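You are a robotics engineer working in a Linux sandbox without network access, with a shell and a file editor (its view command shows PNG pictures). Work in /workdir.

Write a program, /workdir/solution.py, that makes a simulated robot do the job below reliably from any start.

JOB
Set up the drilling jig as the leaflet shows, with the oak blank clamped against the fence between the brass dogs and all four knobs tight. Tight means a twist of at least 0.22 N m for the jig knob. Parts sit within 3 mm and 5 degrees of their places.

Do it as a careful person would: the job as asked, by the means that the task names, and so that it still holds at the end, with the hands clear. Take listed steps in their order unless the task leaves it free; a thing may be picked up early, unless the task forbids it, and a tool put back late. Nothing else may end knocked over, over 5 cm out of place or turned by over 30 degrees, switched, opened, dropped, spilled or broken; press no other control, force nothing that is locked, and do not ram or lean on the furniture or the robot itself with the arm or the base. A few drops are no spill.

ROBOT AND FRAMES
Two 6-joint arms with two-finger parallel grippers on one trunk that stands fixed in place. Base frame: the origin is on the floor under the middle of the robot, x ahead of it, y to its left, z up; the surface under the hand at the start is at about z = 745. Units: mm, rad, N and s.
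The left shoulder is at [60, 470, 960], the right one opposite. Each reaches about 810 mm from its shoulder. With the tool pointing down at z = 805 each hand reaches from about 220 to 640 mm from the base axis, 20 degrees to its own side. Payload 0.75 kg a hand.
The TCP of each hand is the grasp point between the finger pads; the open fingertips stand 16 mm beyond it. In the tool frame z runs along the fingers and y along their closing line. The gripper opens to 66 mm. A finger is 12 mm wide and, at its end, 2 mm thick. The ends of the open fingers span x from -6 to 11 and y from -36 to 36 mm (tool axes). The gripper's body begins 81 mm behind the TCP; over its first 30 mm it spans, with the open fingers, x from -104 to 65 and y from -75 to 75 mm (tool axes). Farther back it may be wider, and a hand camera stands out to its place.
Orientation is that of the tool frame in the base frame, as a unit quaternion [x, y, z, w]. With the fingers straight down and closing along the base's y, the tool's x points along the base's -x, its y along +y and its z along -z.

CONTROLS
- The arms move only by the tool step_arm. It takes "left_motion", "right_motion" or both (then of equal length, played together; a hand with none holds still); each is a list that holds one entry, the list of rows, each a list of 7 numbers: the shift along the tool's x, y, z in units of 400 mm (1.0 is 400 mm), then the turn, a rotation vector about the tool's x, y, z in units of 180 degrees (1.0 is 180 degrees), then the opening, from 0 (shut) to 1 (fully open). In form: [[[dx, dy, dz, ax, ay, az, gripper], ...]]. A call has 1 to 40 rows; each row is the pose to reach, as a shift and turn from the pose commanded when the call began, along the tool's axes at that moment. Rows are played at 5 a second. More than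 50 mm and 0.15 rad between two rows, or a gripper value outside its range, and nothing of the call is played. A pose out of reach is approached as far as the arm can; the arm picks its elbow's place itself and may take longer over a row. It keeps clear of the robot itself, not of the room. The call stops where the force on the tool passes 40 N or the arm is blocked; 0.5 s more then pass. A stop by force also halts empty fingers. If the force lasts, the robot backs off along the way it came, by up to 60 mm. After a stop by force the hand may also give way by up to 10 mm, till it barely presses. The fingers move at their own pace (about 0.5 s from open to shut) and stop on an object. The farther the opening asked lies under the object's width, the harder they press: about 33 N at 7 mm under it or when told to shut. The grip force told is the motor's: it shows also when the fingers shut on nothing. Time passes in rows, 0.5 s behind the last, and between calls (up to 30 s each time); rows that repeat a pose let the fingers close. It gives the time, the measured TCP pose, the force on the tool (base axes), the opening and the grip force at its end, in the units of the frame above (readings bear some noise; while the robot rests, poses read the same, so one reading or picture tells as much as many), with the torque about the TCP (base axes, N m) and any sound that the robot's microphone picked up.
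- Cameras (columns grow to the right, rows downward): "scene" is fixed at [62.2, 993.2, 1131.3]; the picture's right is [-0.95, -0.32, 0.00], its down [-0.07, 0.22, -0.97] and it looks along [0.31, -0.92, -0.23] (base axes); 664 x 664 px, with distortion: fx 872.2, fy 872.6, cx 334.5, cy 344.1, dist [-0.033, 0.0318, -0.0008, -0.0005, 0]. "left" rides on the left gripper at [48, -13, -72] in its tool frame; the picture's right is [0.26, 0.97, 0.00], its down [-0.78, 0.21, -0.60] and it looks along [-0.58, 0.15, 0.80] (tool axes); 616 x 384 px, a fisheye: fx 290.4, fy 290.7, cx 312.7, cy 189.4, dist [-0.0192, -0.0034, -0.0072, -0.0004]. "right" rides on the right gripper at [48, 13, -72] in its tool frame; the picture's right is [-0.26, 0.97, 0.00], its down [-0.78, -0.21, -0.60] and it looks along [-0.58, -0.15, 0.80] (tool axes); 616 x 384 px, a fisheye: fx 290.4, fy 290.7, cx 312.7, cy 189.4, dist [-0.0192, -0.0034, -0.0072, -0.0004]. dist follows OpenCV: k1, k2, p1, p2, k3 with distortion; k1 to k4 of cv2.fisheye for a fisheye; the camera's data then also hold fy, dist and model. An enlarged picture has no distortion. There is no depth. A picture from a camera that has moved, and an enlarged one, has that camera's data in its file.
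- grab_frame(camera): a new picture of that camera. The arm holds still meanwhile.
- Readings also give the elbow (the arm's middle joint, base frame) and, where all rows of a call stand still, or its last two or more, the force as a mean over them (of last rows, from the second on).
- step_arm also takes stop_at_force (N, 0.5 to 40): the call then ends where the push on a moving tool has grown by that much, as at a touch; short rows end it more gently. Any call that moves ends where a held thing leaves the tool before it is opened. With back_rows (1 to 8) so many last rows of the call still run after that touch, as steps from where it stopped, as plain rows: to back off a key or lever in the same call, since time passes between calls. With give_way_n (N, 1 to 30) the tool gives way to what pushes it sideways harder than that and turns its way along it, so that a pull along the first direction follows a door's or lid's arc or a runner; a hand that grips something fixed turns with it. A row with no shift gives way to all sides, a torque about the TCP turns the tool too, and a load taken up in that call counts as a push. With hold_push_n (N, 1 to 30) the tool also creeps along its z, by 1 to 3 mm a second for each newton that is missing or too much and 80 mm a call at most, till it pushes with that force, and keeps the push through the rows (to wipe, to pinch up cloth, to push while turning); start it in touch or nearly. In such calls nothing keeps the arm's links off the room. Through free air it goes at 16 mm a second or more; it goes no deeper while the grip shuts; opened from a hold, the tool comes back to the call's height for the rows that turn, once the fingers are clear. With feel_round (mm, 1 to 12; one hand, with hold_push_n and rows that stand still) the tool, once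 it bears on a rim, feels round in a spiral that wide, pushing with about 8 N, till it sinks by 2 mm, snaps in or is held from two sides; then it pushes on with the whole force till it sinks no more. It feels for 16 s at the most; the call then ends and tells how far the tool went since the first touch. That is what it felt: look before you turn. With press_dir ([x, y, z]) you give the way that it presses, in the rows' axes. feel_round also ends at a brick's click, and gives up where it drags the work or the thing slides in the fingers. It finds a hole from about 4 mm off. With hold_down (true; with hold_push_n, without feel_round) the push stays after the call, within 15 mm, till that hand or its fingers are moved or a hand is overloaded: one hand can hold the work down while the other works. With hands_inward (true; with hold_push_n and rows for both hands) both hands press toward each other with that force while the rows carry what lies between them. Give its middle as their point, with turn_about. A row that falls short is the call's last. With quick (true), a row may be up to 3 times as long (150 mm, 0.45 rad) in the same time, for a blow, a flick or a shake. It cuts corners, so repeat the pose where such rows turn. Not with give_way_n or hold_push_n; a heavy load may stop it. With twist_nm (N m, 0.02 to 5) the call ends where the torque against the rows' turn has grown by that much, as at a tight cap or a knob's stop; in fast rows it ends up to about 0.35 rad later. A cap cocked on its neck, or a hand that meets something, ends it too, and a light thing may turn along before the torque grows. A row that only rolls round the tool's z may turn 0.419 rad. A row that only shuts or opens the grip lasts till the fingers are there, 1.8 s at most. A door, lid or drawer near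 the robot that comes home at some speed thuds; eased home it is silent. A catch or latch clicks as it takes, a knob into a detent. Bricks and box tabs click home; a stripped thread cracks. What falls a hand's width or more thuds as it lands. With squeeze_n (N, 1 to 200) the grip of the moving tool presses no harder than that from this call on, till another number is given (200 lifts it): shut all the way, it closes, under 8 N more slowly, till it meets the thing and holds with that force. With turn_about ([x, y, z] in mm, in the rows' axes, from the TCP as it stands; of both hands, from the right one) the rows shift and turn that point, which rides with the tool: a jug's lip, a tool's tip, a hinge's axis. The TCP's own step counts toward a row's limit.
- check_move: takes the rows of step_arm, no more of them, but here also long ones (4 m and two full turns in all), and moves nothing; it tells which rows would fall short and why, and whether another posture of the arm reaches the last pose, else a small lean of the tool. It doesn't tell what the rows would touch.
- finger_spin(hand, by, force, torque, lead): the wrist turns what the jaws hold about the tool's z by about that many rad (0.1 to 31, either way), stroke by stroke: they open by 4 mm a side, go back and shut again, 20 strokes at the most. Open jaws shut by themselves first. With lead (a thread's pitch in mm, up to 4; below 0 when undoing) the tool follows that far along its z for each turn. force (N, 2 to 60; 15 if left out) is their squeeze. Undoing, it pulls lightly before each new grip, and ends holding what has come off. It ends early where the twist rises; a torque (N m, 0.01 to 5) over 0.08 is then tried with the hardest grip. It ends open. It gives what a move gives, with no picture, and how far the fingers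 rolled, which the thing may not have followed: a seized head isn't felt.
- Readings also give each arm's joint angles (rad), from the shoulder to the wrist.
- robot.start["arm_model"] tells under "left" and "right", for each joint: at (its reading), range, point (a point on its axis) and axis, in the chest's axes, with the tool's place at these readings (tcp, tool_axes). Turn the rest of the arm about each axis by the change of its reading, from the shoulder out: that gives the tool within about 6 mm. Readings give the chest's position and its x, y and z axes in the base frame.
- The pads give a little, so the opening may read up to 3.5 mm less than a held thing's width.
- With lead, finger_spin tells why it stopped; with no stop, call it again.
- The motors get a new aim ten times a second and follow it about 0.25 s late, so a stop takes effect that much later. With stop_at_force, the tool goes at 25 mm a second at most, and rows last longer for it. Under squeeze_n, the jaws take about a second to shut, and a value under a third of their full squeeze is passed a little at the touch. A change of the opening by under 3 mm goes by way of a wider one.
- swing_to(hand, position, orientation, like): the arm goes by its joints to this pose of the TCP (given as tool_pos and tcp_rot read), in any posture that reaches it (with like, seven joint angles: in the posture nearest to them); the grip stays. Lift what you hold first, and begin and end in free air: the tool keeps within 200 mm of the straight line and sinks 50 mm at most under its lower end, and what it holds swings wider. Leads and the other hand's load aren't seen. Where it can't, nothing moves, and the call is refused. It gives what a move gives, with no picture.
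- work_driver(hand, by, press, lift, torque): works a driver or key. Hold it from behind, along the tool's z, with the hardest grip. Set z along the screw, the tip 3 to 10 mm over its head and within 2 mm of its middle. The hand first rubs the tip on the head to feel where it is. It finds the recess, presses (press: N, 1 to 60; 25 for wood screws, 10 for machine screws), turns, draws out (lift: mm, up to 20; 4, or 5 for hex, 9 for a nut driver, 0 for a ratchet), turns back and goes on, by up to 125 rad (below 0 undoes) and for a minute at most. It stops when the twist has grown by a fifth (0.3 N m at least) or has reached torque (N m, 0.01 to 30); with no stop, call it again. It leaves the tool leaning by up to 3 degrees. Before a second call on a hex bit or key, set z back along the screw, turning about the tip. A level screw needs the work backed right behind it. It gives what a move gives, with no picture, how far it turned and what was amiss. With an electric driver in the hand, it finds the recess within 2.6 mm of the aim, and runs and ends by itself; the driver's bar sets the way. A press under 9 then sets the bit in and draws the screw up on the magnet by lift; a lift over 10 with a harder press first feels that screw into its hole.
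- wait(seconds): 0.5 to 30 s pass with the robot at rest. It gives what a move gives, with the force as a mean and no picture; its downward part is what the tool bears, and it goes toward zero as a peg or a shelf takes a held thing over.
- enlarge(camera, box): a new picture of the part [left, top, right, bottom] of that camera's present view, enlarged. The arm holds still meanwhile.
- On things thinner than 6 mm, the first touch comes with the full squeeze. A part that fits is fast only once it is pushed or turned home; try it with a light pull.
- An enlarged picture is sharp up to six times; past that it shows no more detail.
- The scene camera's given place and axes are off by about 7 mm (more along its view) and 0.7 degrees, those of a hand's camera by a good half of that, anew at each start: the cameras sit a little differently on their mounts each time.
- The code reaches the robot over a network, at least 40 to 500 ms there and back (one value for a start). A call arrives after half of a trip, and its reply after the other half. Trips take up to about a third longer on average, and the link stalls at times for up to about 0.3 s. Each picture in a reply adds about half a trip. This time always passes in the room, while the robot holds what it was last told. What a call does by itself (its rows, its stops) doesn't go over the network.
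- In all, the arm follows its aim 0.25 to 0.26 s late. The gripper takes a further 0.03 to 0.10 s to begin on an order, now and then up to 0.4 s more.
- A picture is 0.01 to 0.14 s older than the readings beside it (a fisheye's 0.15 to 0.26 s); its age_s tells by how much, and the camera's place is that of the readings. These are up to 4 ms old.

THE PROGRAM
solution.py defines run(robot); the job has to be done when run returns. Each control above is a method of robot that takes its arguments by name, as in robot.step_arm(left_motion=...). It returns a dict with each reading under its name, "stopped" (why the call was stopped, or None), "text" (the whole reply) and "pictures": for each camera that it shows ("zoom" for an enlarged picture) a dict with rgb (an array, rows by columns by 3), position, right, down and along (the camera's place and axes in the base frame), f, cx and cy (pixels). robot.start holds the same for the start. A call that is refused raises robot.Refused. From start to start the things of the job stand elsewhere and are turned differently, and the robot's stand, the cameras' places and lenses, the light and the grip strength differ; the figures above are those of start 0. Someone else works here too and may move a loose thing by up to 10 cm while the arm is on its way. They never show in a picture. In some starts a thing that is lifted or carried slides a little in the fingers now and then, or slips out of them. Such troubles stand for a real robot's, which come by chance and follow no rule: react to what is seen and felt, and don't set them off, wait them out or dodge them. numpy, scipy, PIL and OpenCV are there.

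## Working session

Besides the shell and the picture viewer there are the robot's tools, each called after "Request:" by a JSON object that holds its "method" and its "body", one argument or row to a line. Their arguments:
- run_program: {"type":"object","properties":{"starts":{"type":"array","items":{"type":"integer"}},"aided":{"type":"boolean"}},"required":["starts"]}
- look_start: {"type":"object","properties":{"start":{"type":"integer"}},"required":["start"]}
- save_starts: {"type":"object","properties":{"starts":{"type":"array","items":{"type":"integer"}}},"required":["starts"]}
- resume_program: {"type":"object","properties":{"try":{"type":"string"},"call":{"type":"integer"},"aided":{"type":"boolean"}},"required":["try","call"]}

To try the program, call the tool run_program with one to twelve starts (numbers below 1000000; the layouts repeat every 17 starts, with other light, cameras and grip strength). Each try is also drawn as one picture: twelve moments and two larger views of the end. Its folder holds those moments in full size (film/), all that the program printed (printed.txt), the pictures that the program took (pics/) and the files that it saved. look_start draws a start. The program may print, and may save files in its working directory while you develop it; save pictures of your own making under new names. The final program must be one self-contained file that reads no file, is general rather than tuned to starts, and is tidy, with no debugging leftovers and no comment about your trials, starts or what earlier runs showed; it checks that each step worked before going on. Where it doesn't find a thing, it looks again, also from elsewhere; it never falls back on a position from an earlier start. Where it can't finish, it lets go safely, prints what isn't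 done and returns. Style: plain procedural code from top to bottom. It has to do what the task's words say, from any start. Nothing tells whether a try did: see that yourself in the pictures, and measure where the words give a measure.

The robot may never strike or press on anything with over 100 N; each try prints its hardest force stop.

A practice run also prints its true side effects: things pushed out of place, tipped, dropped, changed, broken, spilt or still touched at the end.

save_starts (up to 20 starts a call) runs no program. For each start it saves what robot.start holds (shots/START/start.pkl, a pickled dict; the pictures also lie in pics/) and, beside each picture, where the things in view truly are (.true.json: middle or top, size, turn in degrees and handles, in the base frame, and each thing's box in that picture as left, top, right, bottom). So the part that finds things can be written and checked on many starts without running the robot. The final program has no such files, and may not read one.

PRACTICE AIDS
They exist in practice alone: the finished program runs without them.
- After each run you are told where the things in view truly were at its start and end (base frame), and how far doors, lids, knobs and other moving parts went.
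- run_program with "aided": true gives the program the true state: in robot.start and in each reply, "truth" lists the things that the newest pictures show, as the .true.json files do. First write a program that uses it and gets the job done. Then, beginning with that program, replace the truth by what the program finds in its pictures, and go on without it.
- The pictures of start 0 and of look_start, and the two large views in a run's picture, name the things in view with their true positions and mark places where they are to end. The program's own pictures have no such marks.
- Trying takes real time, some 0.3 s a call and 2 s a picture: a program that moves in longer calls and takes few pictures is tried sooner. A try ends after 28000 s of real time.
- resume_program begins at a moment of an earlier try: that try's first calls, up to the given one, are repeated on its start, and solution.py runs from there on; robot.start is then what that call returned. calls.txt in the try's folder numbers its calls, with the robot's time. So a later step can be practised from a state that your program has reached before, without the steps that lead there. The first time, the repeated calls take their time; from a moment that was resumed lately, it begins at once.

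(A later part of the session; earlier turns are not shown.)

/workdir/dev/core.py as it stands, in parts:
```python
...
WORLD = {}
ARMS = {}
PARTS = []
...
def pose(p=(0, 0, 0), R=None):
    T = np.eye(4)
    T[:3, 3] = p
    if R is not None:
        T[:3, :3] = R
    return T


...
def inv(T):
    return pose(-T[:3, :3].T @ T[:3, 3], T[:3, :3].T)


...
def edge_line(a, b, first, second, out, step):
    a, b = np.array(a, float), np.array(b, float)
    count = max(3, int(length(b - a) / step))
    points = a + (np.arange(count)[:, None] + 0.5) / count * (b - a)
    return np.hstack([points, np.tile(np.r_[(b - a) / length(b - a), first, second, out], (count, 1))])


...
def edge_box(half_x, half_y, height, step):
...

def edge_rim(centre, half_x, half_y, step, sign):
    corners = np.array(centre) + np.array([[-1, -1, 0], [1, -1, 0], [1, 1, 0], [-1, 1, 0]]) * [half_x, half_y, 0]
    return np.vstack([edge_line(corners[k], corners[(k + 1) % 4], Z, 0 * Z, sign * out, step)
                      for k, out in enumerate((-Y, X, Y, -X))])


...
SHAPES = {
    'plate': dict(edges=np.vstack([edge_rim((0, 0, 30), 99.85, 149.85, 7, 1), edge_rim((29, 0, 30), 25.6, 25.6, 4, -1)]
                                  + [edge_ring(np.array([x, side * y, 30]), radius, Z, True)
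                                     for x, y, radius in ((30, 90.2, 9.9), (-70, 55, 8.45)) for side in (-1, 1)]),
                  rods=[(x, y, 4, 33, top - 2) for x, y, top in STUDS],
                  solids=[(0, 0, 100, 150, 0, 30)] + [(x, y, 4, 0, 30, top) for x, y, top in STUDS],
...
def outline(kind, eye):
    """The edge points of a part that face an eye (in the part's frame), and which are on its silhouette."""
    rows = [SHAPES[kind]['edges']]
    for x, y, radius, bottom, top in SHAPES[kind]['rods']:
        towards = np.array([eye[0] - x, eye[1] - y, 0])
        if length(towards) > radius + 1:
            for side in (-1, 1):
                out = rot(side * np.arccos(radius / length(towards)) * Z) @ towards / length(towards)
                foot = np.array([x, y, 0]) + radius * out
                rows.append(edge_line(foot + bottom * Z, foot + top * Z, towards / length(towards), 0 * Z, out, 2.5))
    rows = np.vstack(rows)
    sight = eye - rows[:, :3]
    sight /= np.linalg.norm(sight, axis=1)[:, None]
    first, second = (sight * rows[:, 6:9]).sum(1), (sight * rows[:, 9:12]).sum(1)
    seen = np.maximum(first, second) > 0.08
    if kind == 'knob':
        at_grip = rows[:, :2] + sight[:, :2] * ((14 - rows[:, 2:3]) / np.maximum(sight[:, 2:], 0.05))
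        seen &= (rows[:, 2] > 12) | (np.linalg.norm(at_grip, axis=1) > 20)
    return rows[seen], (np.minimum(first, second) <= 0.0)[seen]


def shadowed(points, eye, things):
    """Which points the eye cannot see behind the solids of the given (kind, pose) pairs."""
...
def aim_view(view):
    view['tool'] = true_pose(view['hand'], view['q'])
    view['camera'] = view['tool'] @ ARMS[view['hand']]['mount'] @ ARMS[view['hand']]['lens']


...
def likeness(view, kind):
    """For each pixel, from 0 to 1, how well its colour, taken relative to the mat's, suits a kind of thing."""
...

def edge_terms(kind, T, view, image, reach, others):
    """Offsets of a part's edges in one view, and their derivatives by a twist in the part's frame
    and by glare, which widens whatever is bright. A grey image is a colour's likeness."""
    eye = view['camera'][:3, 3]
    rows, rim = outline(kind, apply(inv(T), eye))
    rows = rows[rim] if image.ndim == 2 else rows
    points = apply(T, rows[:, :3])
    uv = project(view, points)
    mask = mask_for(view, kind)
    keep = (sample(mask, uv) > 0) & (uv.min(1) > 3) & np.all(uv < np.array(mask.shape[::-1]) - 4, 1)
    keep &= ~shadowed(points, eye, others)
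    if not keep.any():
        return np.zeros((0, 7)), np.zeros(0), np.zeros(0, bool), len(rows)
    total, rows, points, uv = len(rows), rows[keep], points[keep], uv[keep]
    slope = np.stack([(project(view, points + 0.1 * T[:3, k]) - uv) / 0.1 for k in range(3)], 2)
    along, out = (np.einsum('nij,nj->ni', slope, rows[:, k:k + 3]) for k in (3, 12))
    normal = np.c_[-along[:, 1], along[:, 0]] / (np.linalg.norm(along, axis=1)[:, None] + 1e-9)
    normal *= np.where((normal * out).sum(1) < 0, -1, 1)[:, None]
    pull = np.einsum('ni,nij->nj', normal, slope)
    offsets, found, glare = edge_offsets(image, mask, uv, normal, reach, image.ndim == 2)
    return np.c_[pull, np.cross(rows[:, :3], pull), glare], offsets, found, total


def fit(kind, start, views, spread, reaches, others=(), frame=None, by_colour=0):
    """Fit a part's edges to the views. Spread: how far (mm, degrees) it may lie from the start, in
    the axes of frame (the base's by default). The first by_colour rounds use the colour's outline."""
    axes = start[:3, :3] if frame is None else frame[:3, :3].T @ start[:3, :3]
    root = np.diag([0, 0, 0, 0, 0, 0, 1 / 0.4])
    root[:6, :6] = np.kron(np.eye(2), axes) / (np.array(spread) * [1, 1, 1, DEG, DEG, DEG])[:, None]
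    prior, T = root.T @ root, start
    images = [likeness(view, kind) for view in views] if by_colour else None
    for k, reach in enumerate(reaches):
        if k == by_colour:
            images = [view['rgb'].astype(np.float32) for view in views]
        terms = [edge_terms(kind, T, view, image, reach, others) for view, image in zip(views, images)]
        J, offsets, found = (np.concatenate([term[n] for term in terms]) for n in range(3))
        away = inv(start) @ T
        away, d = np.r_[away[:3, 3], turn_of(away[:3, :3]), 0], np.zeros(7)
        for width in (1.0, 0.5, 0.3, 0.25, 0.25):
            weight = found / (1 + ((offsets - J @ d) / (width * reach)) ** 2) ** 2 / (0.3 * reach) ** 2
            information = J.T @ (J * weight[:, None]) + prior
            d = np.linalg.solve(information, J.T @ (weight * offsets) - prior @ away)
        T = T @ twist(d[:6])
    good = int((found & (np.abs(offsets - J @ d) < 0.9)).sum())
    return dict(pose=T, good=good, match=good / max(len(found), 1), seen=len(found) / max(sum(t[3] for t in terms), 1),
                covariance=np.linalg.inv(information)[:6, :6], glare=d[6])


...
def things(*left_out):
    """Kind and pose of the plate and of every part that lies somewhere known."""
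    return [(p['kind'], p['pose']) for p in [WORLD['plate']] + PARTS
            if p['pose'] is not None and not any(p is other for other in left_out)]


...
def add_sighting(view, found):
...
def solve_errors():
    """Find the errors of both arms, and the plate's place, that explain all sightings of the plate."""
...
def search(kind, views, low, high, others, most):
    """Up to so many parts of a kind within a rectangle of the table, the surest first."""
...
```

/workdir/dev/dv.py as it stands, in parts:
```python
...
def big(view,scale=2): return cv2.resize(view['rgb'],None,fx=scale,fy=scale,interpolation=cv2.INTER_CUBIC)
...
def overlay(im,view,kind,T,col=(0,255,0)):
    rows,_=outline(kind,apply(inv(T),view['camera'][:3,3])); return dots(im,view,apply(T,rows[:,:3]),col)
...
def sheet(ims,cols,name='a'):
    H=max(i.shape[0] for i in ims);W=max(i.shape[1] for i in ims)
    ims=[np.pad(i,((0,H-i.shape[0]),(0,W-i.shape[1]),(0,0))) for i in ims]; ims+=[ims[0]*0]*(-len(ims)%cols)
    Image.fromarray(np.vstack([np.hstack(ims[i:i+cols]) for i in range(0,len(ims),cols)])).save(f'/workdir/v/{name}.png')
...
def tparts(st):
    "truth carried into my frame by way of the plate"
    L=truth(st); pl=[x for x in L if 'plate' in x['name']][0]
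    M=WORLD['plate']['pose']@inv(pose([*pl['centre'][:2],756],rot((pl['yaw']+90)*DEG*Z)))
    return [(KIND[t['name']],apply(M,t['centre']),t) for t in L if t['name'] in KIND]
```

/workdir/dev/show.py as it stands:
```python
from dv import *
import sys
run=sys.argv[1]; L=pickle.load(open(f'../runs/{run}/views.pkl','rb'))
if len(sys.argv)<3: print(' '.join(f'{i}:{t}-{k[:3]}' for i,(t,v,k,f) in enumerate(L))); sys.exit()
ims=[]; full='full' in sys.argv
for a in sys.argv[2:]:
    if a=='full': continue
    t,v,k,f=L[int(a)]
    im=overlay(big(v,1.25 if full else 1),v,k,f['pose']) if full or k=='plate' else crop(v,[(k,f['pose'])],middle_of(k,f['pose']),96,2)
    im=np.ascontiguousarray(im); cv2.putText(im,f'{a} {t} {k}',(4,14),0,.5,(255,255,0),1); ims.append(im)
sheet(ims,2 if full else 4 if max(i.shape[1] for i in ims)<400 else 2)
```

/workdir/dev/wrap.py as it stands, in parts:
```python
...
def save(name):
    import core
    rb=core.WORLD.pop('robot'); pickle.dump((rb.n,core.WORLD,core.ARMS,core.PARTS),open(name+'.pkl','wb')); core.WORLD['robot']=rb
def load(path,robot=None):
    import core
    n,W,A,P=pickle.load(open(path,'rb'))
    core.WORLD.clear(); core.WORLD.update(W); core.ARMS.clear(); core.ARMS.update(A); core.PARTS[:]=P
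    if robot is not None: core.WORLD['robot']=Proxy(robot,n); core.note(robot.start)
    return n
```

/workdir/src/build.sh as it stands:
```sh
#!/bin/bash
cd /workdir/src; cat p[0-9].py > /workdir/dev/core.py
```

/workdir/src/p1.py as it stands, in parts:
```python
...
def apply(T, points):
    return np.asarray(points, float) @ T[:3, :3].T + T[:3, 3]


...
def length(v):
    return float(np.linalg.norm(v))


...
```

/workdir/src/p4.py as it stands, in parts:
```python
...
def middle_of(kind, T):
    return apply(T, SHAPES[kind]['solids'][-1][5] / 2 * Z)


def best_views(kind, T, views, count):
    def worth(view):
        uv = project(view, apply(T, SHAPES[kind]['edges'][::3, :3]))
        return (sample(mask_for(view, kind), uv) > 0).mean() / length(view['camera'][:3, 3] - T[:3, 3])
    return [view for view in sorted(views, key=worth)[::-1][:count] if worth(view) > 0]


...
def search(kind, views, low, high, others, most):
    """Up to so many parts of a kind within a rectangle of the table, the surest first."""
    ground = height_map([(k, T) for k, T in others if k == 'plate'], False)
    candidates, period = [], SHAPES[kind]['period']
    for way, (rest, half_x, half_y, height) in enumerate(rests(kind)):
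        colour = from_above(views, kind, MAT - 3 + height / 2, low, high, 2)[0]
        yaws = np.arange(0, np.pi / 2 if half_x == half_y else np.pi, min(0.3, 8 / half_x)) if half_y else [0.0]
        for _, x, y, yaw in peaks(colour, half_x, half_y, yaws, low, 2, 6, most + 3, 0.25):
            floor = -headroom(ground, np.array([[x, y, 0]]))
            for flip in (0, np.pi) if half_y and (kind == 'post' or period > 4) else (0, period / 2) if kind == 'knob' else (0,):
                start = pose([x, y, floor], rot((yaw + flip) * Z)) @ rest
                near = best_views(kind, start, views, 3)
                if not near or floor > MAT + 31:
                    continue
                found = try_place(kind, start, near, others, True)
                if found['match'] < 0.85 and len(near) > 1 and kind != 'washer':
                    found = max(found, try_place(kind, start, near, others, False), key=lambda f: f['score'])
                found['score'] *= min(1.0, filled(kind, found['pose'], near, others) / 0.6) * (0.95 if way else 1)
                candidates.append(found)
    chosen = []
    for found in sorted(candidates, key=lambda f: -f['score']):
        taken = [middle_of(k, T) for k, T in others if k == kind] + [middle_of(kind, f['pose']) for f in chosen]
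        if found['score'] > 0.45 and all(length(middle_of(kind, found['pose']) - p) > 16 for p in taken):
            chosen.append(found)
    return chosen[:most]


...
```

```bash
cd /workdir; cat runs/020*/out.txt | cut -c1-210 | tail -n +22
```

```text
== knob [  70. -120.   68.] cost 0.1 False call 100
pick knob right tilt 0 [ 0.47  0.07 -0.08] match 0.83 seen 0.96 fill 0.53
  miss [ 0.37 -0.32 -1.18] width 39.6
  grip [-0.51 -0.81 -0.35  0.35 -0.06 -0.02] match 0.91 seen 0.92 [0.23 0.17 0.23 0.46 0.39 0.32]
  plate [-0.22 -0.57  0.23 -0.02  0.    0.04] match 0.94 good 67 [0.16 0.09 0.21]
top [ 4.33 -0.62 -0.12 -1.08 -0.23 -0.19] [-8.1, -2.8, 7.3]
  dab 0 aim [0. 0. 0.] poised [-0.35 -0.02  0.08  0.15 -0.09] landed [-0.38 -0.4  -3.65 -0.2   0.6  -0.1 ] F 0.4
turn 0.15 [-0.57 -0.37 -3.9  -8.09] tq 0.1 F [-1.2, -1.4, 3.4] lag6 0.013 q6 0.48 w 39.3 32.3 t 226.3 
 pull [-0.88 -0.69 -3.53 -8.19] tq 0.0 F [-1.5, -0.8, -9.3] lag6 0.001 q6 0.48 w 39.3 31.6 t 228.0 
relax [-0.71 -0.6  -3.65 -8.19] tq -0.05 F [-6.7, -3.3, 0.2] lag6 0.001 q6 0.48 w 39.3 31.6 t 229.2 
turn [  -1.9     0.55   -4.41 -140.6 ] tq 0.06 F [-3.8, -1.0, -0.9] lag6 0.013 q6 2.79 w 39.1 30.3 t 231.3 
back [ -2.05   0.47  -4.54 158.47] tq -0.05 F [-1.5, -0.9, 0.2] lag6 -0.003 q6 -2.43 w 56.2 0.0 t 236.8 
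  plate [ 2.32 -1.7   1.32 -0.18  0.14  0.1 ] match 0.77 good 134 [0.16 0.14 0.23]
  seen [  66.14 -119.     72.77] -11.5 0.98 plate 0.67
shut [ -1.24   0.59  -4.8  158.47] tq -0.03 F [2.0, 0.8, 3.7] lag6 -0.004 q6 -2.43 w 38.8 9.1 t 240.3 
stroke 0 [-3.58 -1.18 -5.57  9.01] tq 0.1 F [-2.7, -1.0, 3.5] lag6 0.005 q6 0.18 w 35.2 7.0 t 242.7 
stroke 0 [   0.61    2.13   -5.63 -140.54] tq 0.13 F [4.6, 2.5, -0.7] lag6 0.012 q6 2.79 w 35.2 7.2 t 245.1 
back [ -2.43   0.94  -5.81 158.27] tq -0.05 F [-0.7, -0.7, 0.2] lag6 -0.009 q6 -2.43 w 56.3 0.1 t 250.6 
  plate [ 0.12 -1.31  1.95 -0.09  0.1  -0.2 ] match 0.85 good 148 [0.14 0.13 0.25]
  seen [  66.4  -117.82   71.37] 10.4 0.95 plate 0.47
shut [ -2.33   0.94  -5.81 158.59] tq 0.01 F [-2.2, -0.7, 0.2] lag6 -0.004 q6 -2.43 w 35.2 8.0 t 254.5 
stroke 1 [ 0.48 -0.69 -6.4   9.18] tq 0.05 F [3.3, 0.3, 0.4] lag6 0.007 q6 0.18 w 34.9 8.2 t 256.9 
stroke 1 [  -2.65   -0.89   -6.69 -141.14] tq 0.11 F [1.8, 0.4, 1.9] lag6 0.003 q6 2.80 w 34.9 7.4 t 259.2 
back [ -3.36  -0.1   -6.86 158.28] tq -0.05 F [-4.3, -0.7, 0.1] lag6 -0.007 q6 -2.43 w 56.1 0.1 t 264.7 
  plate [-0.15 -0.03  1.64 -0.08  0.04  0.01] match 0.88 good 146 [0.14 0.14 0.26]
  seen [  66.38 -117.68   70.15] 9.3 0.91 plate 0.48
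shut [ -1.57   0.63  -6.8  158.57] tq -0.01 F [2.4, 1.5, 0.3] lag6 -0.002 q6 -2.43 w 35.1 8.0 t 268.4 
stroke 2 [-0.   -0.96 -7.06  9.23] tq 0.09 F [-0.8, 0.6, 0.0] lag6 0.010 q6 0.17 w 35.1 8.4 t 270.8 
stroke 2 [  -2.12   -0.31   -7.01 -140.61] tq 0.1 F [-2.0, 0.1, 0.4] lag6 0.014 q6 2.79 w 34.9 8.5 t 273.1 
back [ -2.6   -0.07  -7.14 158.3 ] tq -0.07 F [-4.7, -1.8, 0.8] lag6 -0.006 q6 -2.43 w 55.9 0.2 t 278.5 
  plate [ 0.09  0.14  2.   -0.09  0.09 -0.  ] match 0.85 good 144 [0.14 0.14 0.25]
  seen [  66.3  -117.82   69.1 ] 9.6 0.92 plate 0.48
shut [ -2.06   1.09  -6.14 158.59] tq -0.04 F [-2.1, -0.6, -0.4] lag6 -0.002 q6 -2.43 w 35.0 8.2 t 282.2 
stroke 3 [ 0.56 -0.96 -7.04  9.1 ] tq 0.07 F [1.4, -1.0, -0.1] lag6 0.008 q6 0.18 w 35.0 8.1 t 284.5 
stroke 3 [  -2.46   -0.65   -7.31 -140.9 ] tq 0.08 F [0.5, -0.6, 0.3] lag6 0.008 q6 2.79 w 35.0 7.8 t 286.9 
back [ -2.96   0.11  -7.16 158.26] tq -0.05 F [-3.3, -1.3, 0.0] lag6 -0.006 q6 -2.43 w 55.7 0.0 t 292.4 
  plate [-0.04 -0.05  1.92 -0.09  0.09 -0.03] match 0.88 good 148 [0.14 0.14 0.26]
  seen [  66.35 -117.89   68.16] 9.6 0.92 plate 0.44
shut [ -1.77   0.72  -7.42 158.52] tq 0.05 F [2.5, -0.2, 0.2] lag6 -0.002 q6 -2.43 w 35.0 7.9 t 296.1 
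stroke 4 [-0.32 -0.91 -7.46  9.15] tq 0.1 F [-5.3, -2.5, 0.7] lag6 0.008 q6 0.17 w 35.0 8.3 t 298.5 
stroke 4 [  -2.42   -0.21   -7.52 -140.89] tq 0.1 F [3.3, 0.5, 0.9] lag6 0.008 q6 2.79 w 35.0 8.0 t 300.8 
back [ -1.85   1.24  -7.82 158.49] tq -0.05 F [2.3, 2.0, 0.7] lag6 -0.004 q6 -2.43 w 56.1 0.0 t 306.3 
  plate [ 0.01 -0.17  2.01 -0.11  0.1   0.02] match 0.89 good 148 [0.14 0.14 0.25]
  seen [  66.32 -117.85   67.09] 9.4 0.93 plate 0.47
shut [ -2.1    0.81  -7.92 158.65] tq 0.01 F [1.2, 0.7, -0.6] lag6 -0.001 q6 -2.43 w 35.1 8.7 t 310.3 
stroke 5 [-0.13 -0.91 -7.96  9.15] tq 0.08 F [0.1, -1.0, -0.4] lag6 0.008 q6 0.17 w 35.1 8.5 t 312.6 
stroke 5 [  -2.57   -0.35   -7.82 -140.83] tq 0.08 F [0.2, -0.6, 0.1] lag6 0.009 q6 2.79 w 35.1 8.6 t 314.9 
back [ -3.8   -0.34  -8.78 158.41] tq -0.05 F [-0.2, 0.4, -0.2] lag6 -0.004 q6 -2.43 w 56.2 0.1 t 320.6 
  plate [-0.    0.13  1.88 -0.09  0.09 -0.02] match 0.88 good 149 [0.14 0.13 0.25]
  seen [  66.37 -117.89   66.2 ] 9.4 0.95 plate 0.45
shut [ -2.69   0.66  -8.64 158.7 ] tq 0.02 F [-2.7, -0.8, -0.1] lag6 0.000 q6 -2.43 w 35.0 7.9 t 324.6 
stroke 6 [-0.02 -1.32 -8.46  8.95] tq 0.07 F [2.5, -0.2, 0.1] lag6 0.005 q6 0.18 w 35.0 7.7 t 326.9 
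stroke 6 [  -2.      0.66   -8.57 -140.33] tq 0.34 F [3.6, 0.2, 0.4] lag6 0.013 q6 2.79 w 39.3 9.8 t 329.8 
back [ -3.29   0.1   -9.17 -81.26] tq 0.0 F [3.1, 0.9, -0.5] lag6 -0.001 q6 1.75 w 55.2 0.1 t 333.1 
  plate [-4.62  0.87  0.08 -0.14  0.06 -0.28] match 1.00 good 118 [0.16 0.09 0.25]
  seen [  69.94 -119.8    67.13] -25.8 0.92 plate 0.16
shut 8 [ -3.87  -0.47  -8.77 -81.29] tq 0.0 F [4.4, 2.5, -0.1] lag6 -0.000 q6 1.75 w 39.9 6.6 t 336.5 
  t [ -3.76  -0.35  -8.57 -81.39] tq 0.26 F [-2.0, 0.0, -0.4] lag6 0.018 q6 1.76 w 39.9 6.7 t 337.6 
  t [ -3.8    0.09  -8.58 -82.67] tq 0.26 F [-0.7, 0.0, 0.1] lag6 0.016 q6 1.78 w 40.0 7.1 t 338.8 
  t [ -3.82   0.48  -8.78 -84.39] tq 0.18 F [-3.5, -1.7, -0.4] lag6 0.014 q6 1.81 w 40.0 6.8 t 339.9 
  t [ -3.5    1.69  -8.66 -87.25] tq 0.22 F [-1.3, 0.4, 0.3] lag6 0.012 q6 1.86 w 39.6 5.6 t 341.2 
  t [ -3.91   2.46  -8.57 -91.9 ] tq 0.09 F [-1.9, 0.0, -0.3] lag6 0.010 q6 1.94 w 38.2 5.5 t 342.6 
  t [ -3.86   3.26  -8.56 -97.65] tq 0.11 F [-2.5, -1.0, -0.7] lag6 0.008 q6 2.05 w 36.6 6.6 t 344.1 
  t [  -3.63    4.39   -7.98 -103.14] tq 0.13 F [-0.8, 0.5, 0.2] lag6 0.011 q6 2.14 w 35.3 7.9 t 346.2 
  t [  -3.6     5.58   -8.17 -111.5 ] tq 0.16 F [0.8, 1.6, -0.8] lag6 0.014 q6 2.29 w 34.8 5.7 t 347.7 
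back [ -1.49   0.49  -8.14 -52.92] tq -0.03 F [3.1, 1.7, -0.5] lag6 -0.006 q6 1.26 w 55.9 0.2 t 351.1 
  plate [-0.74 -1.63  0.11  0.02 -0.15 -1.24] match 1.00 good 58 [0.16 0.11 0.36]
  seen [  76.03 -113.97   66.51] -5.8 0.22 plate -1.09
shut 14 [ -5.71  -4.14  -8.91 -52.85] tq -0.01 F [-1.2, -0.9, 4.4] lag6 -0.001 q6 1.26 w 35.8 12.4 t 354.9 
  t [ -5.7   -4.35  -8.8  -53.6 ] tq 0.06 F [-6.0, -3.1, 2.2] lag6 0.006 q6 1.27 w 35.7 12.5 t 356.0 
  t [ -5.64  -4.54  -8.81 -54.51] tq 0.05 F [-5.5, -2.3, 1.6] lag6 0.010 q6 1.29 w 35.4 12.0 t 357.2 
  t [ -5.68  -5.47  -8.8  -56.47] tq 0.13 F [-9.2, -4.2, 0.6] lag6 0.008 q6 1.32 w 35.0 11.9 t 358.8 
  t [ -5.39  -6.01  -8.67 -58.57] tq 0.39 F [-4.7, -4.0, 2.0] lag6 0.020 q6 1.36 w 35.3 12.6 t 360.2 
  t [ -4.88  -7.14  -8.73 -62.98] tq 0.59 F [-4.5, -4.3, 3.0] lag6 0.023 q6 1.43 w 36.0 15.8 t 361.5 
  t [ -4.48  -8.62  -8.83 -68.46] tq 0.72 F [-8.0, -5.6, 3.0] lag6 0.031 q6 1.53 w 37.6 16.6 t 363.1 
  t [ -4.88  -8.65  -8.79 -74.15] tq 0.92 F [-8.5, -6.2, 2.3] lag6 0.030 q6 1.63 w 38.7 15.7 t 364.6 
  t [ -4.8  -11.21  -8.41 -83.48] tq 0.45 F [-12.1, -7.1, 0.0] lag6 0.022 q6 1.78 w 40.0 13.3 t 366.2 
back [ -1.56  -1.53  -8.01 -24.67] tq -0.06 F [0.1, -0.3, -0.5] lag6 -0.004 q6 0.76 w 55.8 0.0 t 369.6 
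  plate [ 1.5   0.54  0.61  0.01 -0.11  0.34] match 0.95 good 53 [0.17 0.12 0.38]
  seen [  71.22 -117.99   68.75] -27.1 0.38 plate -0.75
shut 22 [ -2.84  -5.1   -8.12 -24.48] tq 0.03 F [-3.7, -2.3, 1.0] lag6 0.003 q6 0.76 w 39.8 18.7 t 372.6 
  t [ -2.72  -5.1   -8.11 -24.68] tq 0.39 F [-3.3, -2.4, -0.8] lag6 0.018 q6 0.76 w 39.6 18.7 t 373.7 
  t [ -2.52  -5.24  -8.09 -25.66] tq 0.42 F [-2.2, -1.5, -0.6] lag6 0.021 q6 0.78 w 39.6 19.2 t 374.8 
  t [ -1.97  -5.75  -7.96 -27.62] tq 0.4 F [1.8, -1.7, 2.2] lag6 0.016 q6 0.81 w 40.1 19.2 t 376.1 
  t [ -1.28  -6.44  -8.1  -30.65] tq 0.3 F [2.2, -1.3, 1.7] lag6 0.012 q6 0.87 w 40.2 20.5 t 377.4 
  t [ -1.21  -6.8   -8.02 -35.05] tq 0.34 F [-2.5, -3.3, -0.1] lag6 0.018 q6 0.94 w 40.2 20.0 t 378.8 
  t [ -1.13  -7.33  -8.21 -41.26] tq 0.24 F [0.2, -2.9, 0.7] lag6 0.011 q6 1.05 w 39.9 18.4 t 380.3 
  t [ -1.34  -8.13  -8.21 -47.24] tq 0.05 F [2.7, -1.6, 2.3] lag6 0.009 q6 1.15 w 38.3 17.4 t 382.4 
  t [ -0.88 -10.93  -8.17 -55.79] tq 0.09 F [-3.6, -4.0, -0.4] lag6 0.012 q6 1.30 w 35.7 19.2 t 383.9 
back [-0.52 -2.35 -8.06  3.65] tq -0.06 F [-0.9, -1.3, 0.1] lag6 -0.007 q6 0.27 w 56.0 0.0 t 387.2 
  plate [ 0.51  0.13  0.13 -0.05 -0.02 -0.45] match 0.88 good 58 [0.18 0.12 0.22]
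  seen [  73.17 -119.06   64.89] 25.2 0.46 plate -1.20
shut 200 [-0.9  -4.08 -7.96  3.99] tq -0.13 F [-4.8, -2.3, -1.0] lag6 0.000 q6 0.26 w 35.2 32.9 t 389.8 
  t [-0.68 -4.1  -7.94  3.05] tq 0.08 F [-4.0, -2.2, 0.1] lag6 0.003 q6 0.28 w 35.4 32.3 t 390.9 
  t [-0.6  -4.22 -7.96  2.32] tq 0.16 F [-4.2, -3.0, -0.1] lag6 0.011 q6 0.29 w 35.1 31.6 t 392.0 
  t [-0.61 -4.34 -7.95  0.63] tq 0.3 F [0.0, -1.4, 0.0] lag6 0.012 q6 0.32 w 34.6 30.4 t 393.2 
  t [-0.61 -4.51 -7.94 -1.31] tq 0.55 F [0.9, -1.5, 1.0] lag6 0.027 q6 0.36 w 34.3 29.7 t 394.6 
  t [-0.08 -4.71 -8.08 -5.36] tq 0.96 F [1.1, -1.9, -0.5] lag6 0.034 q6 0.43 w 34.9 30.1 t 395.9 
  t [  0.3   -5.05  -8.07 -10.6 ] tq 1.15 F [2.2, -2.4, 1.3] lag6 0.043 q6 0.52 w 35.3 32.1 t 397.4 
  t [  0.55  -5.39  -7.96 -16.08] tq 1.18 F [3.9, -2.3, 0.8] lag6 0.048 q6 0.61 w 36.4 33.2 t 399.0 
  t [ -0.47  -6.15  -7.85 -24.5 ] tq 1.43 F [1.7, -3.5, 0.0] lag6 0.051 q6 0.76 w 37.4 33.0 t 400.6 
  plate [-0.21 -0.17  0.02  0.01  0.05  0.66] match 1.00 good 32 [0.28 0.17 0.53]
  seen [  70.13 -119.83   67.59] 18.3 0.99 plate -0.54
calls 215 real 550
```

```bash
cd /workdir/dev; python show.py 020_start0; python show.py 020_start0 19 21 29 31 full
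```

```text
0:pick-fen 1:grip-fen 2:plate-pla 3:plate-pla 4:home-fen 5:pick-was 6:grip-was 7:plate-pla 8:plate-pla 9:home-was 10:pick-kno 11:grip-kno 12:plate-pla 13:plate-pla 14:spin-kno 15:plate-pla 16:spin-kno 17:plate-pla 18:spin-kno 19:plate-pla 20:spin-kno 21:plate-pla 22:spin-kno 23:plate-pla 24:spin-kno 25:plate-pla 26:spin-kno 27:plate-pla 28:spin-kno 29:plate-pla 30:spin-kno 31:plate-pla 32:spin-kno 33:plate-pla 34:spin-kno 35:plate-pla 36:spin-kno
```

View /workdir/v/a.png

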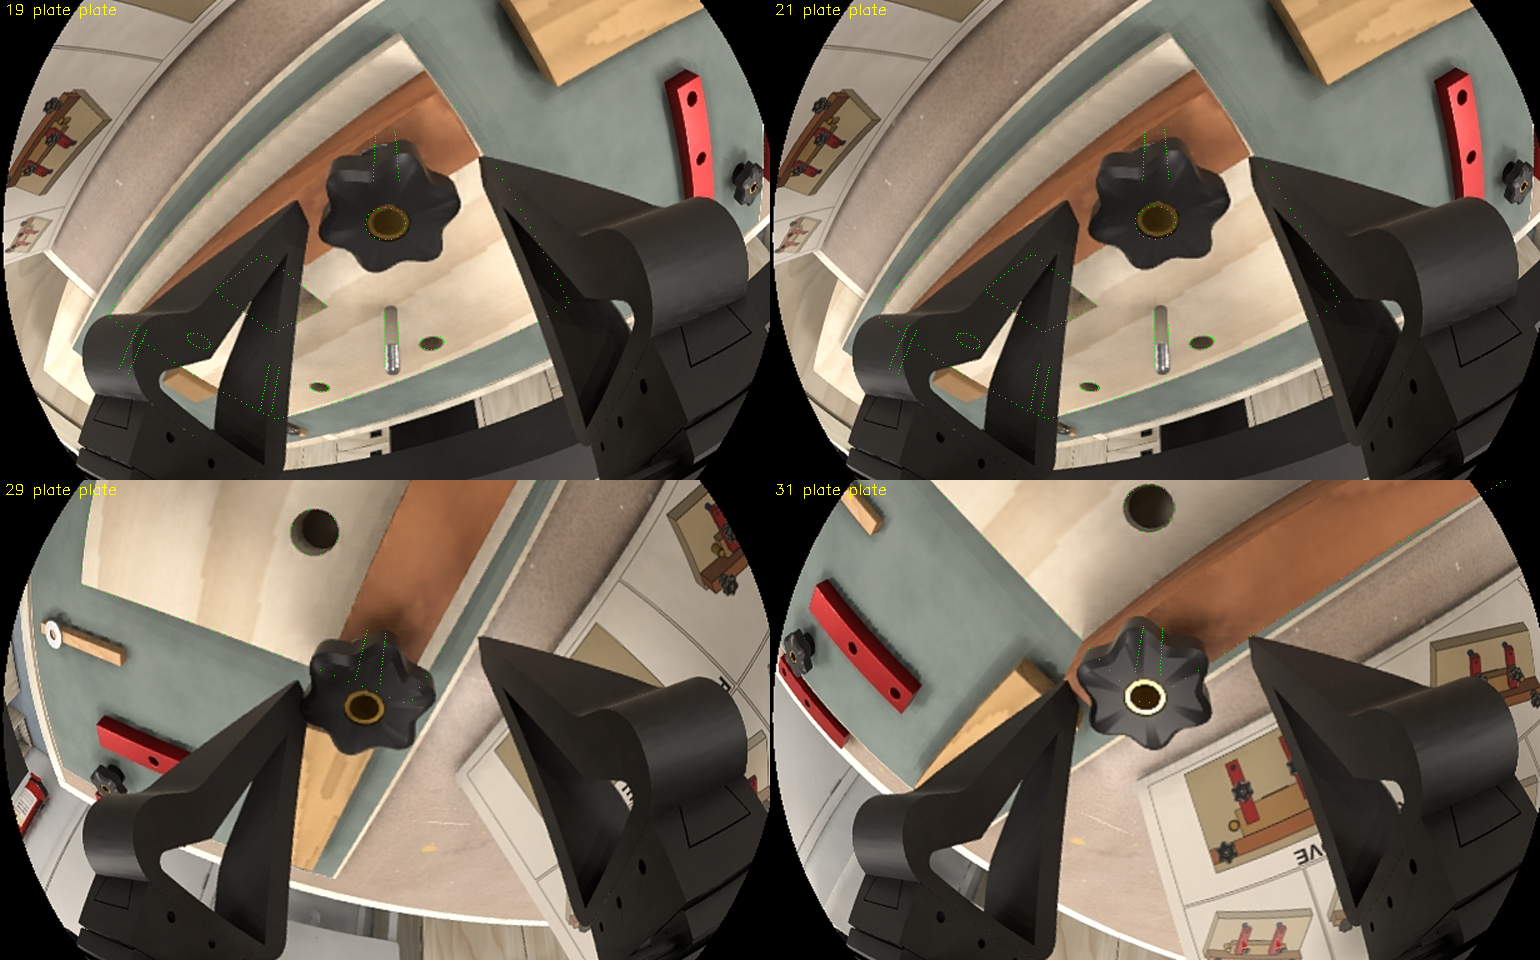

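```bash
cd /workdir/dev; cat > t24.py <<'E'
from dv import *
L=pickle.load(open('../runs/020_start0/views.pkl','rb'))
t,v,k,f=L[19]; print(apply(inv(f['pose']),v['camera'][:3,3]))
im=overlay(big(v,4),v,k,f['pose']); im2=big(v,4)
Image.fromarray(np.hstack([im[60:700,800:1500],im2[60:700,800:1500]])).save('../v/a.png')
E
python t24.py
```

```text
[ 114.87 -152.26  173.92]
```

View /workdir/v/a.png

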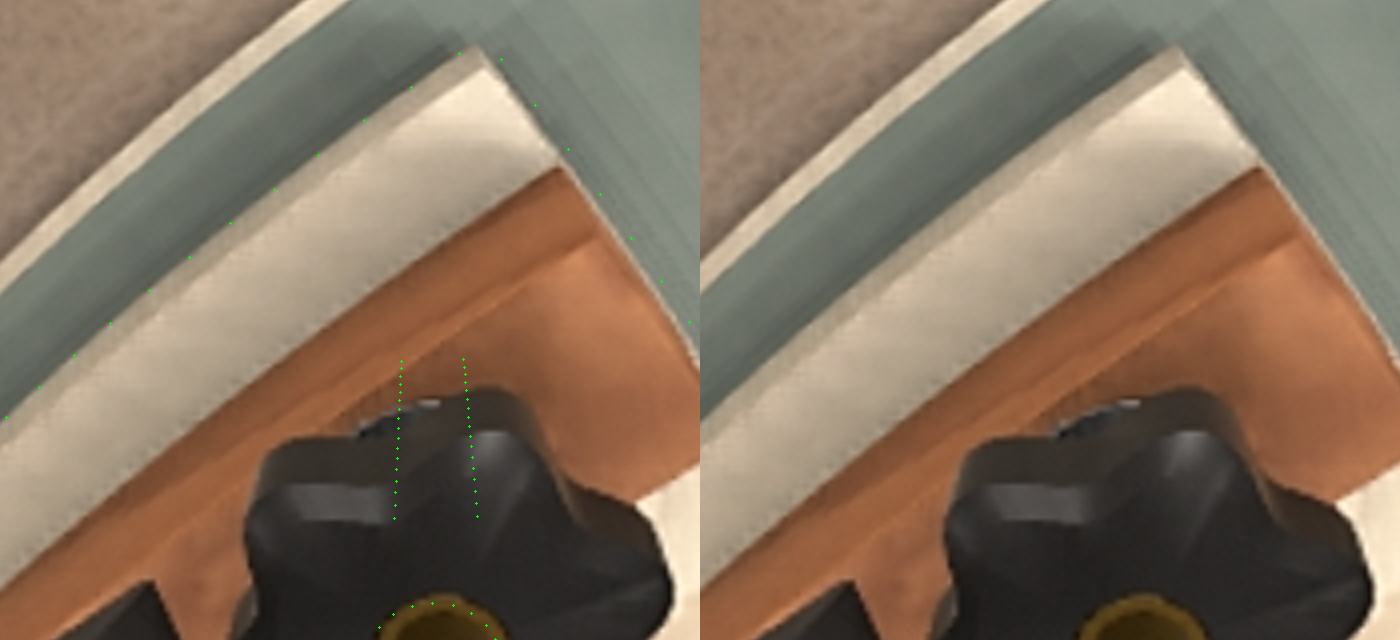

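```bash
cd /workdir/dev; cat t14.py; cat t19.py; python - <<'E'
import pickle,sys
sys.path.insert(0,'.')
n,W,A,P=pickle.load(open('sv0.pkl','rb')); print(n,W.keys(),len(W['views']),A['left'].keys(),len(A['left']['sightings']))
E
```

```text
from dv import *
import wrap as W,sys
for st in [int(a) for a in sys.argv[1:]] or (0,3,4,6,7,8,10,11,12,14,15,16):
    W.load(f'sv{st}.pkl'); V=WORLD['views']; t0=time.time()
    for v in V: v['open']=past_fingers(v)
    for h in ARMS: learn_tint(h,[v for v in V if v['hand']==h])
    c=WORLD['plate']['pose'][:2,3]; WORLD['mat']=np.array([c+[-220,-400],c+[110,400]])
    S=V[-8:]; measure_mat(S); low,high=WORLD['mat']+[[-90],[90]]; TP=tparts(st); o=[]
    for kind,n in STOCK.items():
        F=search(kind,S,low,high,things(),n)
        if len(F)<n: o.append(f'MISSING {kind} {n-len(F)}')
        for f in F:
            PARTS.append(dict(kind=kind,pose=f['pose'],f=f)); m=middle_of(kind,f['pose'])
            d=min([c_ - m for k,c_,t in TP if k==kind],key=length,default=np.zeros(3)); tilt=np.degrees(np.arccos(min(1,f['pose'][2,2])))
            if f["score"]<.62 or (length(d)>2.5 and not(kind=='knob' and length(d)>40)) or tilt>3: o.append('%s s%.2f d%.0f t%.0f'%(kind,f['score'],length(d),tilt))
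    add_strips(); print(st,np.round(WORLD['mat']-c).ravel(),'%.0fs'%(time.time()-t0),'; '.join(o))
    WORLD['robot']=type('R',(),{'n':55})(); W.save(f'det{st}')
from dv import *
import wrap as W,sys
STEPS=[('insert',[(29,0,21,0)],-9),('fence',[(70,0,30,90)],0),('washer',[(70,-120,70,0),(70,120,70,0)],-4),('knob',[(70,-120,79,0),(70,120,79,0)],-11),('dog',[(30,-90.2,10,0),(30,90.2,10,0)],0),('blank',[(11,0,38,90)],-8),('post',[(-70,-55,12,0),(-70,55,12,0)],0),('arm',[(-22,-55,48,0),(-22,55,48,0)],0),('washer',[(-22,-55,66,0),(-22,55,66,0)],-4),('knob',[(-22,-55,75,0),(-22,55,75,0)],-11)]
def tl(T): return np.degrees(np.arccos(-T[2,2]))
for st in [int(a) for a in sys.argv[1:]] or (0,3,4,6,7,8,10,11,12,14,15,16):
    W.load(f'det{st}.pkl'); P=WORLD['plate']['pose']; o=[]; t0=time.time()
    for kind,goals,dz in STEPS:
        for g in goals:
            G=P@pose(g[:3],rot(g[3]*DEG*Z)); free=[p for p in PARTS if p['kind']==kind and not p.get('done')]
            if not free: o.append(kind+':none'); continue
            free=sorted(free,key=lambda p:abs(p['pose'][1,3]-P[1,3]-2.5*g[1]))
            p=free[0]; pl=plan_for(p,G)
            if pl['cost']==np.inf: M=clearance_maps(things(p)); o.append(kind.upper()+':FAIL%d,%d'%(len(holds_at(kind,p['pose'],M)),len(holds_at(kind,G,M)))+str(np.round(p['pose'][:3,3])))
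            else:
                d=lambda pl:'%s%.0f/%.0f'%(pl['hand'][0],tl(pl['source']@pl['grasp']['pose']),tl(pl['target']@pl['grasp']['pose']))
                s='%s:%s c%.0f'%(kind[:2],d(pl),pl['cost'])
                while 'lands' in pl and p.get('staged',0)<3:
                    p['pose']=pl['lands']; p['staged']=p.get('staged',0)+1; pl=plan_for(p,G); s+='>'+(d(pl) if 'hand' in pl else 'FAIL')
                if pl['cost']>4.5 or '>' in s: o.append(s)
            p['done']=1; p['pose']=shifted(G,dz*Z+(20*X if kind=='blank' else 0))
    print(st,'%.0fs'%(time.time()-t0),' '.join(o))
55 dict_keys(['plate', 'mat', 'views']) 25 dict_keys(['command', 'opening', 'held', 'sightings', 'lag', 'doubt', 'errors', 'base', 'mount', 'q', 'width', 'lens', 'parked']) 8
```

```bash
cd /workdir; cp dev/core.py dev/core_old.py; python - <<'E'
s=open('src/p2.py').read()
s=s.replace("""edges=np.vstack([edge_rim((0, 0, 30), 99.85, 149.85, 7, 1), edge_rim((29, 0, 30), 25.6, 25.6, 4, -1)]""","""edges=np.vstack([edge_box(100, 150, 30, 7), edge_pocket((29, 0, 30), 25.6, 4)]""")
s=s.replace('''def edge_rim(centre, half_x, half_y, step, sign):
    corners = np.array(centre) + np.array([[-1, -1, 0], [1, -1, 0], [1, 1, 0], [-1, 1, 0]]) * [half_x, half_y, 0]
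    return np.vstack([edge_line(corners[k], corners[(k + 1) % 4], Z, 0 * Z, sign * out, step)
                      for k, out in enumerate((-Y, X, Y, -X))])
''','''def edge_pocket(centre, half, step):
    corners = np.array(centre) + half * np.array([[-1, -1, 0], [1, -1, 0], [1, 1, 0], [-1, 1, 0]])
    return np.vstack([edge_line(corners[k], corners[(k + 1) % 4], Z, 0 * Z, out, step) for k, out in enumerate((Y, -X, -Y, X))])
''')
s=s.replace('''    seen = np.maximum(first, second) > 0.08
''','''    rim = np.minimum(first, second) <= 0
    seen = (np.maximum(first, second) > 0) & (rim | (np.minimum(first, second) > 0.2))
''')
s=s.replace("return rows[seen], (np.minimum(first, second) <= 0.0)[seen]","return rows[seen], rim[seen]")
s=s.replace('''def edge_terms(kind, T, view, image, reach, others):
    """Offsets of a part's edges in one view, and their derivatives by a twist in the part's frame
    and by glare, which widens whatever is bright. A grey image is a colour's likeness."""
    eye = view['camera'][:3, 3]
    rows, rim = outline(kind, apply(inv(T), eye))
    rows = rows[rim] if image.ndim == 2 else rows
''','''def edge_terms(kind, member, T, view, image, reach, others):
    """Offsets of the edges of a part, which sits at member in the frame T, in one view; and their derivatives
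    by a twist in that frame and by glare, which widens whatever is bright. A grey image is a colour's likeness."""
    eye = view['camera'][:3, 3]
    rows, rim = outline(kind, apply(inv(T @ member), eye))
    rows = rows[rim] if image.ndim == 2 else rows
    rows = rows @ np.kron(np.eye(5), member[:3, :3].T) + np.r_[member[:3, 3], np.zeros(12)]
''')
s=s.replace("keep &= ~shadowed(points, eye, others)","keep &= ~shadowed(points, eye, [other for other in others if other[0] != kind or kind != 'fence'])")
s=s.replace('''def fit(kind, start, views, spread, reaches, others=(), frame=None, by_colour=0):
    """Fit a part's edges to the views. Spread: how far (mm, degrees) it may lie from the start, in
    the axes of frame (the base's by default). The first by_colour rounds use the colour's outline."""''','''def fit(kind, start, views, spread, reaches, others=(), frame=None, by_colour=0, riders=()):
    """Fit a part's edges to the views. Spread: how far (mm, degrees) it may lie from the start, in
    the axes of frame (the base's by default). The first by_colour rounds use the colour's outline.
    Riders: kinds and places of parts that are fixed to it."""''')
s=s.replace("terms = [edge_terms(kind, T, view, image, reach, others) for view, image in zip(views, images)]","""terms = [edge_terms(*member, T, view, image, reach, others)
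                 for view, image in zip(views, images) for member in [(kind, pose()), *riders]]""")
open('src/p2.py','w').write(s)
E
src/build.sh; cat > dev/t25.py <<'E'
import sys,importlib,pickle,numpy as np
for name in ('core_old','core'):
    c=importlib.import_module(name); o=[]
    for st in (0,3,4,6,7,10,11,14):
        n,W,A,P=pickle.load(open(f'sv{st}.pkl','rb')); c.WORLD.clear(); c.WORLD.update(W); c.ARMS.clear(); c.ARMS.update(A)
        for a in c.ARMS.values(): a['sightings']=[]
        ms=[]
        for v in W['views'][:17]:
            c.aim_view(v); f=c.fit('plate',c.WORLD['plate']['pose'],[v],(15,15,15,3,3,3),(16,10,6,4,3,2,2),by_colour=3); ms.append(f['match'])
            if f['good']>60: c.add_sighting(v,f)
        m=c.solve_errors(); o.append('%d: %.2f/%.2f rms %.2f max %.1f'%(st,np.mean(ms),min(ms),np.sqrt((m**2).mean()),m.max()))
    print(name,' | '.join(o))
E
cd dev; python t25.py
```

```text
core_old 0: 0.96/0.91 rms 3.60 max 5.9 | 3: 0.96/0.91 rms 2.69 max 6.0 | 4: 0.92/0.87 rms 2.47 max 4.4 | 6: 0.89/0.42 rms 8.77 max 31.5 | 7: 0.94/0.89 rms 3.32 max 6.2 | 10: 0.93/0.84 rms 5.20 max 9.5 | 11: 0.94/0.88 rms 1.97 max 4.4 | 14: 0.95/0.89 rms 1.93 max 3.1
core 0: 0.90/0.65 rms 7.78 max 25.1 | 3: 0.89/0.47 rms 19.13 max 56.4 | 4: 0.84/0.49 rms 17.52 max 51.3 | 6: 0.81/0.41 rms 17.78 max 46.5 | 7: 0.85/0.43 rms 16.29 max 48.2 | 10: 0.86/0.42 rms 13.87 max 48.2 | 11: 0.83/0.53 rms 16.91 max 43.8 | 14: 0.86/0.44 rms 14.34 max 46.6
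```

```bash
cd /workdir; python - <<'E'
s=open('src/p2.py').read()
s=s.replace("""edges=np.vstack([edge_box(100, 150, 30, 7), edge_pocket((29, 0, 30), 25.6, 4)]""","""edges=np.vstack([edge_rim((0, 0, 30), 99.85, 149.85, 7, False), edge_rim((29, 0, 30), 25.6, 25.6, 4, True)]""")
s=s.replace('''def edge_pocket(centre, half, step):
    corners = np.array(centre) + half * np.array([[-1, -1, 0], [1, -1, 0], [1, 1, 0], [-1, 1, 0]])
    return np.vstack([edge_line(corners[k], corners[(k + 1) % 4], Z, 0 * Z, out, step) for k, out in enumerate((Y, -X, -Y, X))])
''','''def edge_rim(centre, half_x, half_y, step, hole):
    corners = np.array(centre) + np.array([[-1, -1, 0], [1, -1, 0], [1, 1, 0], [-1, 1, 0]]) * [half_x, half_y, 0]
    return np.vstack([edge_line(corners[k], corners[(k + 1) % 4], Z, *((0 * Z, -out) if hole else (out, out)), step)
                      for k, out in enumerate((-Y, X, Y, -X))])
''')
s=s.replace("return rows[seen], rim[seen]","return rows[seen], rim[seen] | (kind == 'plate')")
open('src/p2.py','w').write(s)
E
src/build.sh; cd dev; sed -i "s/('core_old','core')/('core',)/" t25.py; python t25.py; mkdir -p old; cp det*.pkl old/; (python t14.py 0 3 4 6 7 8 > /tmp/a1 &  python t14.py 10 11 12 14 15 16 > /tmp/a2; wait; cat /tmp/a1 /tmp/a2)
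```

```text
core 0: 0.95/0.91 rms 3.59 max 5.9 | 3: 0.96/0.91 rms 2.66 max 5.9 | 4: 0.92/0.88 rms 2.36 max 4.5 | 6: 0.88/0.42 rms 8.78 max 31.5 | 7: 0.94/0.87 rms 3.31 max 6.1 | 10: 0.93/0.84 rms 5.24 max 9.6 | 11: 0.94/0.88 rms 1.99 max 4.3 | 14: 0.95/0.88 rms 1.98 max 3.1
0 [-219. -401.  121.  399.] 10s 
3 [-219. -401.  121.  399.] 10s insert s0.79 d434 t0; arm s0.92 d1 t10; arm s0.85 d2 t5; post s0.75 d0 t90
4 [-219. -401.  121.  399.] 9s arm s0.80 d2 t28
6 [-219. -401.  121.  399.] 11s blank s0.89 d3 t1; insert s0.88 d542 t0; arm s0.90 d2 t10; post s0.62 d0 t0; post s0.58 d2 t0
7 [-219. -401.  121.  399.] 11s insert s0.80 d453 t0; arm s0.82 d1 t90
8 [-219. -401.  121.  399.] 11s blank s0.87 d4 t1; arm s0.83 d1 t13
10 [-219. -401.  121.  399.] 11s MISSING blank 1; arm s0.69 d3 t5; knob s0.78 d3 t0; knob s0.45 d81 t0; washer s0.48 d224 t0
11 [-219. -401.  121.  399.] 11s 
12 [-219. -398.  121.  402.] 10s 
14 [-219. -401.  121.  399.] 11s arm s0.91 d1 t9
15 [-219. -401.  121.  399.] 12s blank s0.87 d1 t4; dog s0.81 d3 t1; post s0.61 d1 t90
16 [-219. -401.  121.  399.] 11s 
```

```bash
cd /workdir/dev; cat > t26.py <<'E'
from dv import *
import wrap as W
for st in (3,6,7):
    for d in ('old/',''):
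        W.load(f'{d}det{st}.pkl'); print(st,d,[(p['pose'][:3,3].round(),round(p['f']['score'],2)) for p in PARTS if p['kind'] in('insert','blank')])
    print([(k,c.round()) for k,c,t in tparts(st) if k in ('insert','blank')])
    V=WORLD['views'][-8:]; low,high=WORLD['mat']+[[-90],[90]]
    print([(f['pose'][:3,3].round(),round(f['score'],2),f['good'],round(f['match'],2)) for f in search('insert',V,low,high,[t for t in things() if t[0] in('plate','fence','blank')],3)])
E
python t26.py
```

```text
3 old/ [(array([ 535., -450.,  756.]), 1.0), (array([438.,  27., 755.]), 0.79)]
3  [(array([ 535., -450.,  756.]), 1.0), (array([ 535., -395.,  756.]), 0.79)]
[('insert', array([438.,  27., 765.])), ('blank', array([ 534., -450.,  765.]))]
[(array([ 535., -395.,  756.]), 0.79, 173, 0.79), (array([438.,  27., 756.]), 0.78, 87, 0.78), (array([ 535., -505.,  756.]), 0.75, 183, 0.75)]
6 old/ [(array([ 589., -450.,  757.]), 0.9), (array([530.,  34., 755.]), 0.79)]
6  [(array([ 590., -450.,  754.]), 0.89), (array([ 589., -505.,  755.]), 0.88)]
[('insert', array([531.,  35., 765.])), ('blank', array([ 588., -449.,  765.]))]
[(array([ 589., -505.,  755.]), 0.88, 171, 0.88), (array([530.,  34., 755.]), 0.79, 179, 0.79), (array([ 589., -395.,  757.]), 0.72, 178, 0.78)]
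7 old/ [(array([ 536., -453.,  755.]), 0.97), (array([452.,  47., 756.]), 0.8)]
7  [(array([ 536., -453.,  755.]), 0.97), (array([ 536., -398.,  756.]), 0.8)]
[('insert', array([452.,  48., 765.])), ('blank', array([ 536., -453.,  765.]))]
[(array([ 536., -398.,  756.]), 0.8, 181, 0.8), (array([453.,  46., 755.]), 0.8, 136, 0.8), (array([ 536., -508.,  756.]), 0.75, 182, 0.75)]
```

```bash
cd /workdir; python - <<'E'
s=open('src/p4.py').read()
s=s.replace('''        taken = [middle_of(k, T) for k, T in others if k == kind] + [middle_of(kind, f['pose']) for f in chosen]
        if found['score'] > 0.45 and all(length(middle_of(kind, found['pose']) - p) > 16 for p in taken):
            chosen.append(found)
''','''        taken = list(others) + [(kind, f['pose']) for f in chosen]
        if found['score'] > 0.45 and not any(within(middle_of(kind, found['pose']), *thing) for thing in taken):
            chosen.append(found)
''')
s=s.replace('''def best_views(''','''def within(point, kind, T):
    """Whether another part with its middle at the point would have to overlap this one."""
    _, _, half_x, half_y, _, top = np.array(SHAPES[kind]['solids']).max(0)
    x, y, z = apply(inv(T), point)
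    return kind not in ('plate', 'strip') and abs(x) < half_x + 5 and abs(y) < (half_y or half_x) + 5 and -6 < z < top + 6 * (kind == 'washer')


def best_views(''')
open('src/p4.py','w').write(s)
E
src/build.sh; cd dev; cat > t27.py <<'E'
from dv import *
import wrap as W
W.load('det10.pkl'); V=WORLD['views'][-8:]
print([(k,c.round()) for k,c,t in tparts(10) if k in ('knob','blank','washer')]); print([(p['kind'],p['pose'][:3,3].round(),round(p['f']['score'],2)) for p in PARTS if p['kind'] in('knob','washer')]); print({h:a['tint'] for h,a in ARMS.items()})
ims=[]
for v in (V[1],V[2],V[5],V[6]):
    ims+= [v['rgb'],(np.dstack([likeness(v,'blank'),likeness(v,'washer'),likeness(v,'knob')])*255).astype(np.uint8)]
sheet(ims,2)
E
python t27.py
```

```text
[('blank', array([ 589., -463.,  765.])), ('washer', array([420.,  43., 765.])), ('washer', array([ 421., -377.,  765.])), ('washer', array([364.,  42., 765.])), ('washer', array([ 365., -378.,  765.])), ('knob', array([360., 106., 767.])), ('knob', array([ 358., -453.,  767.]))]
[('knob', array([396., 185., 756.]), 0.95), ('knob', array([360., 106., 754.]), 0.81), ('knob', array([ 360., -455.,  755.]), 0.78), ('knob', array([ 400., -522.,  755.]), 0.45), ('washer', array([420.,  42., 763.]), 0.91), ('washer', array([363.,  42., 763.]), 0.81), ('washer', array([ 366., -380.,  763.]), 0.76), ('washer', array([ 227., -134.,  753.]), 0.48)]
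{'left': array([134., 144., 136.], dtype=float32), 'right': array([174., 185., 172.], dtype=float32)}
```

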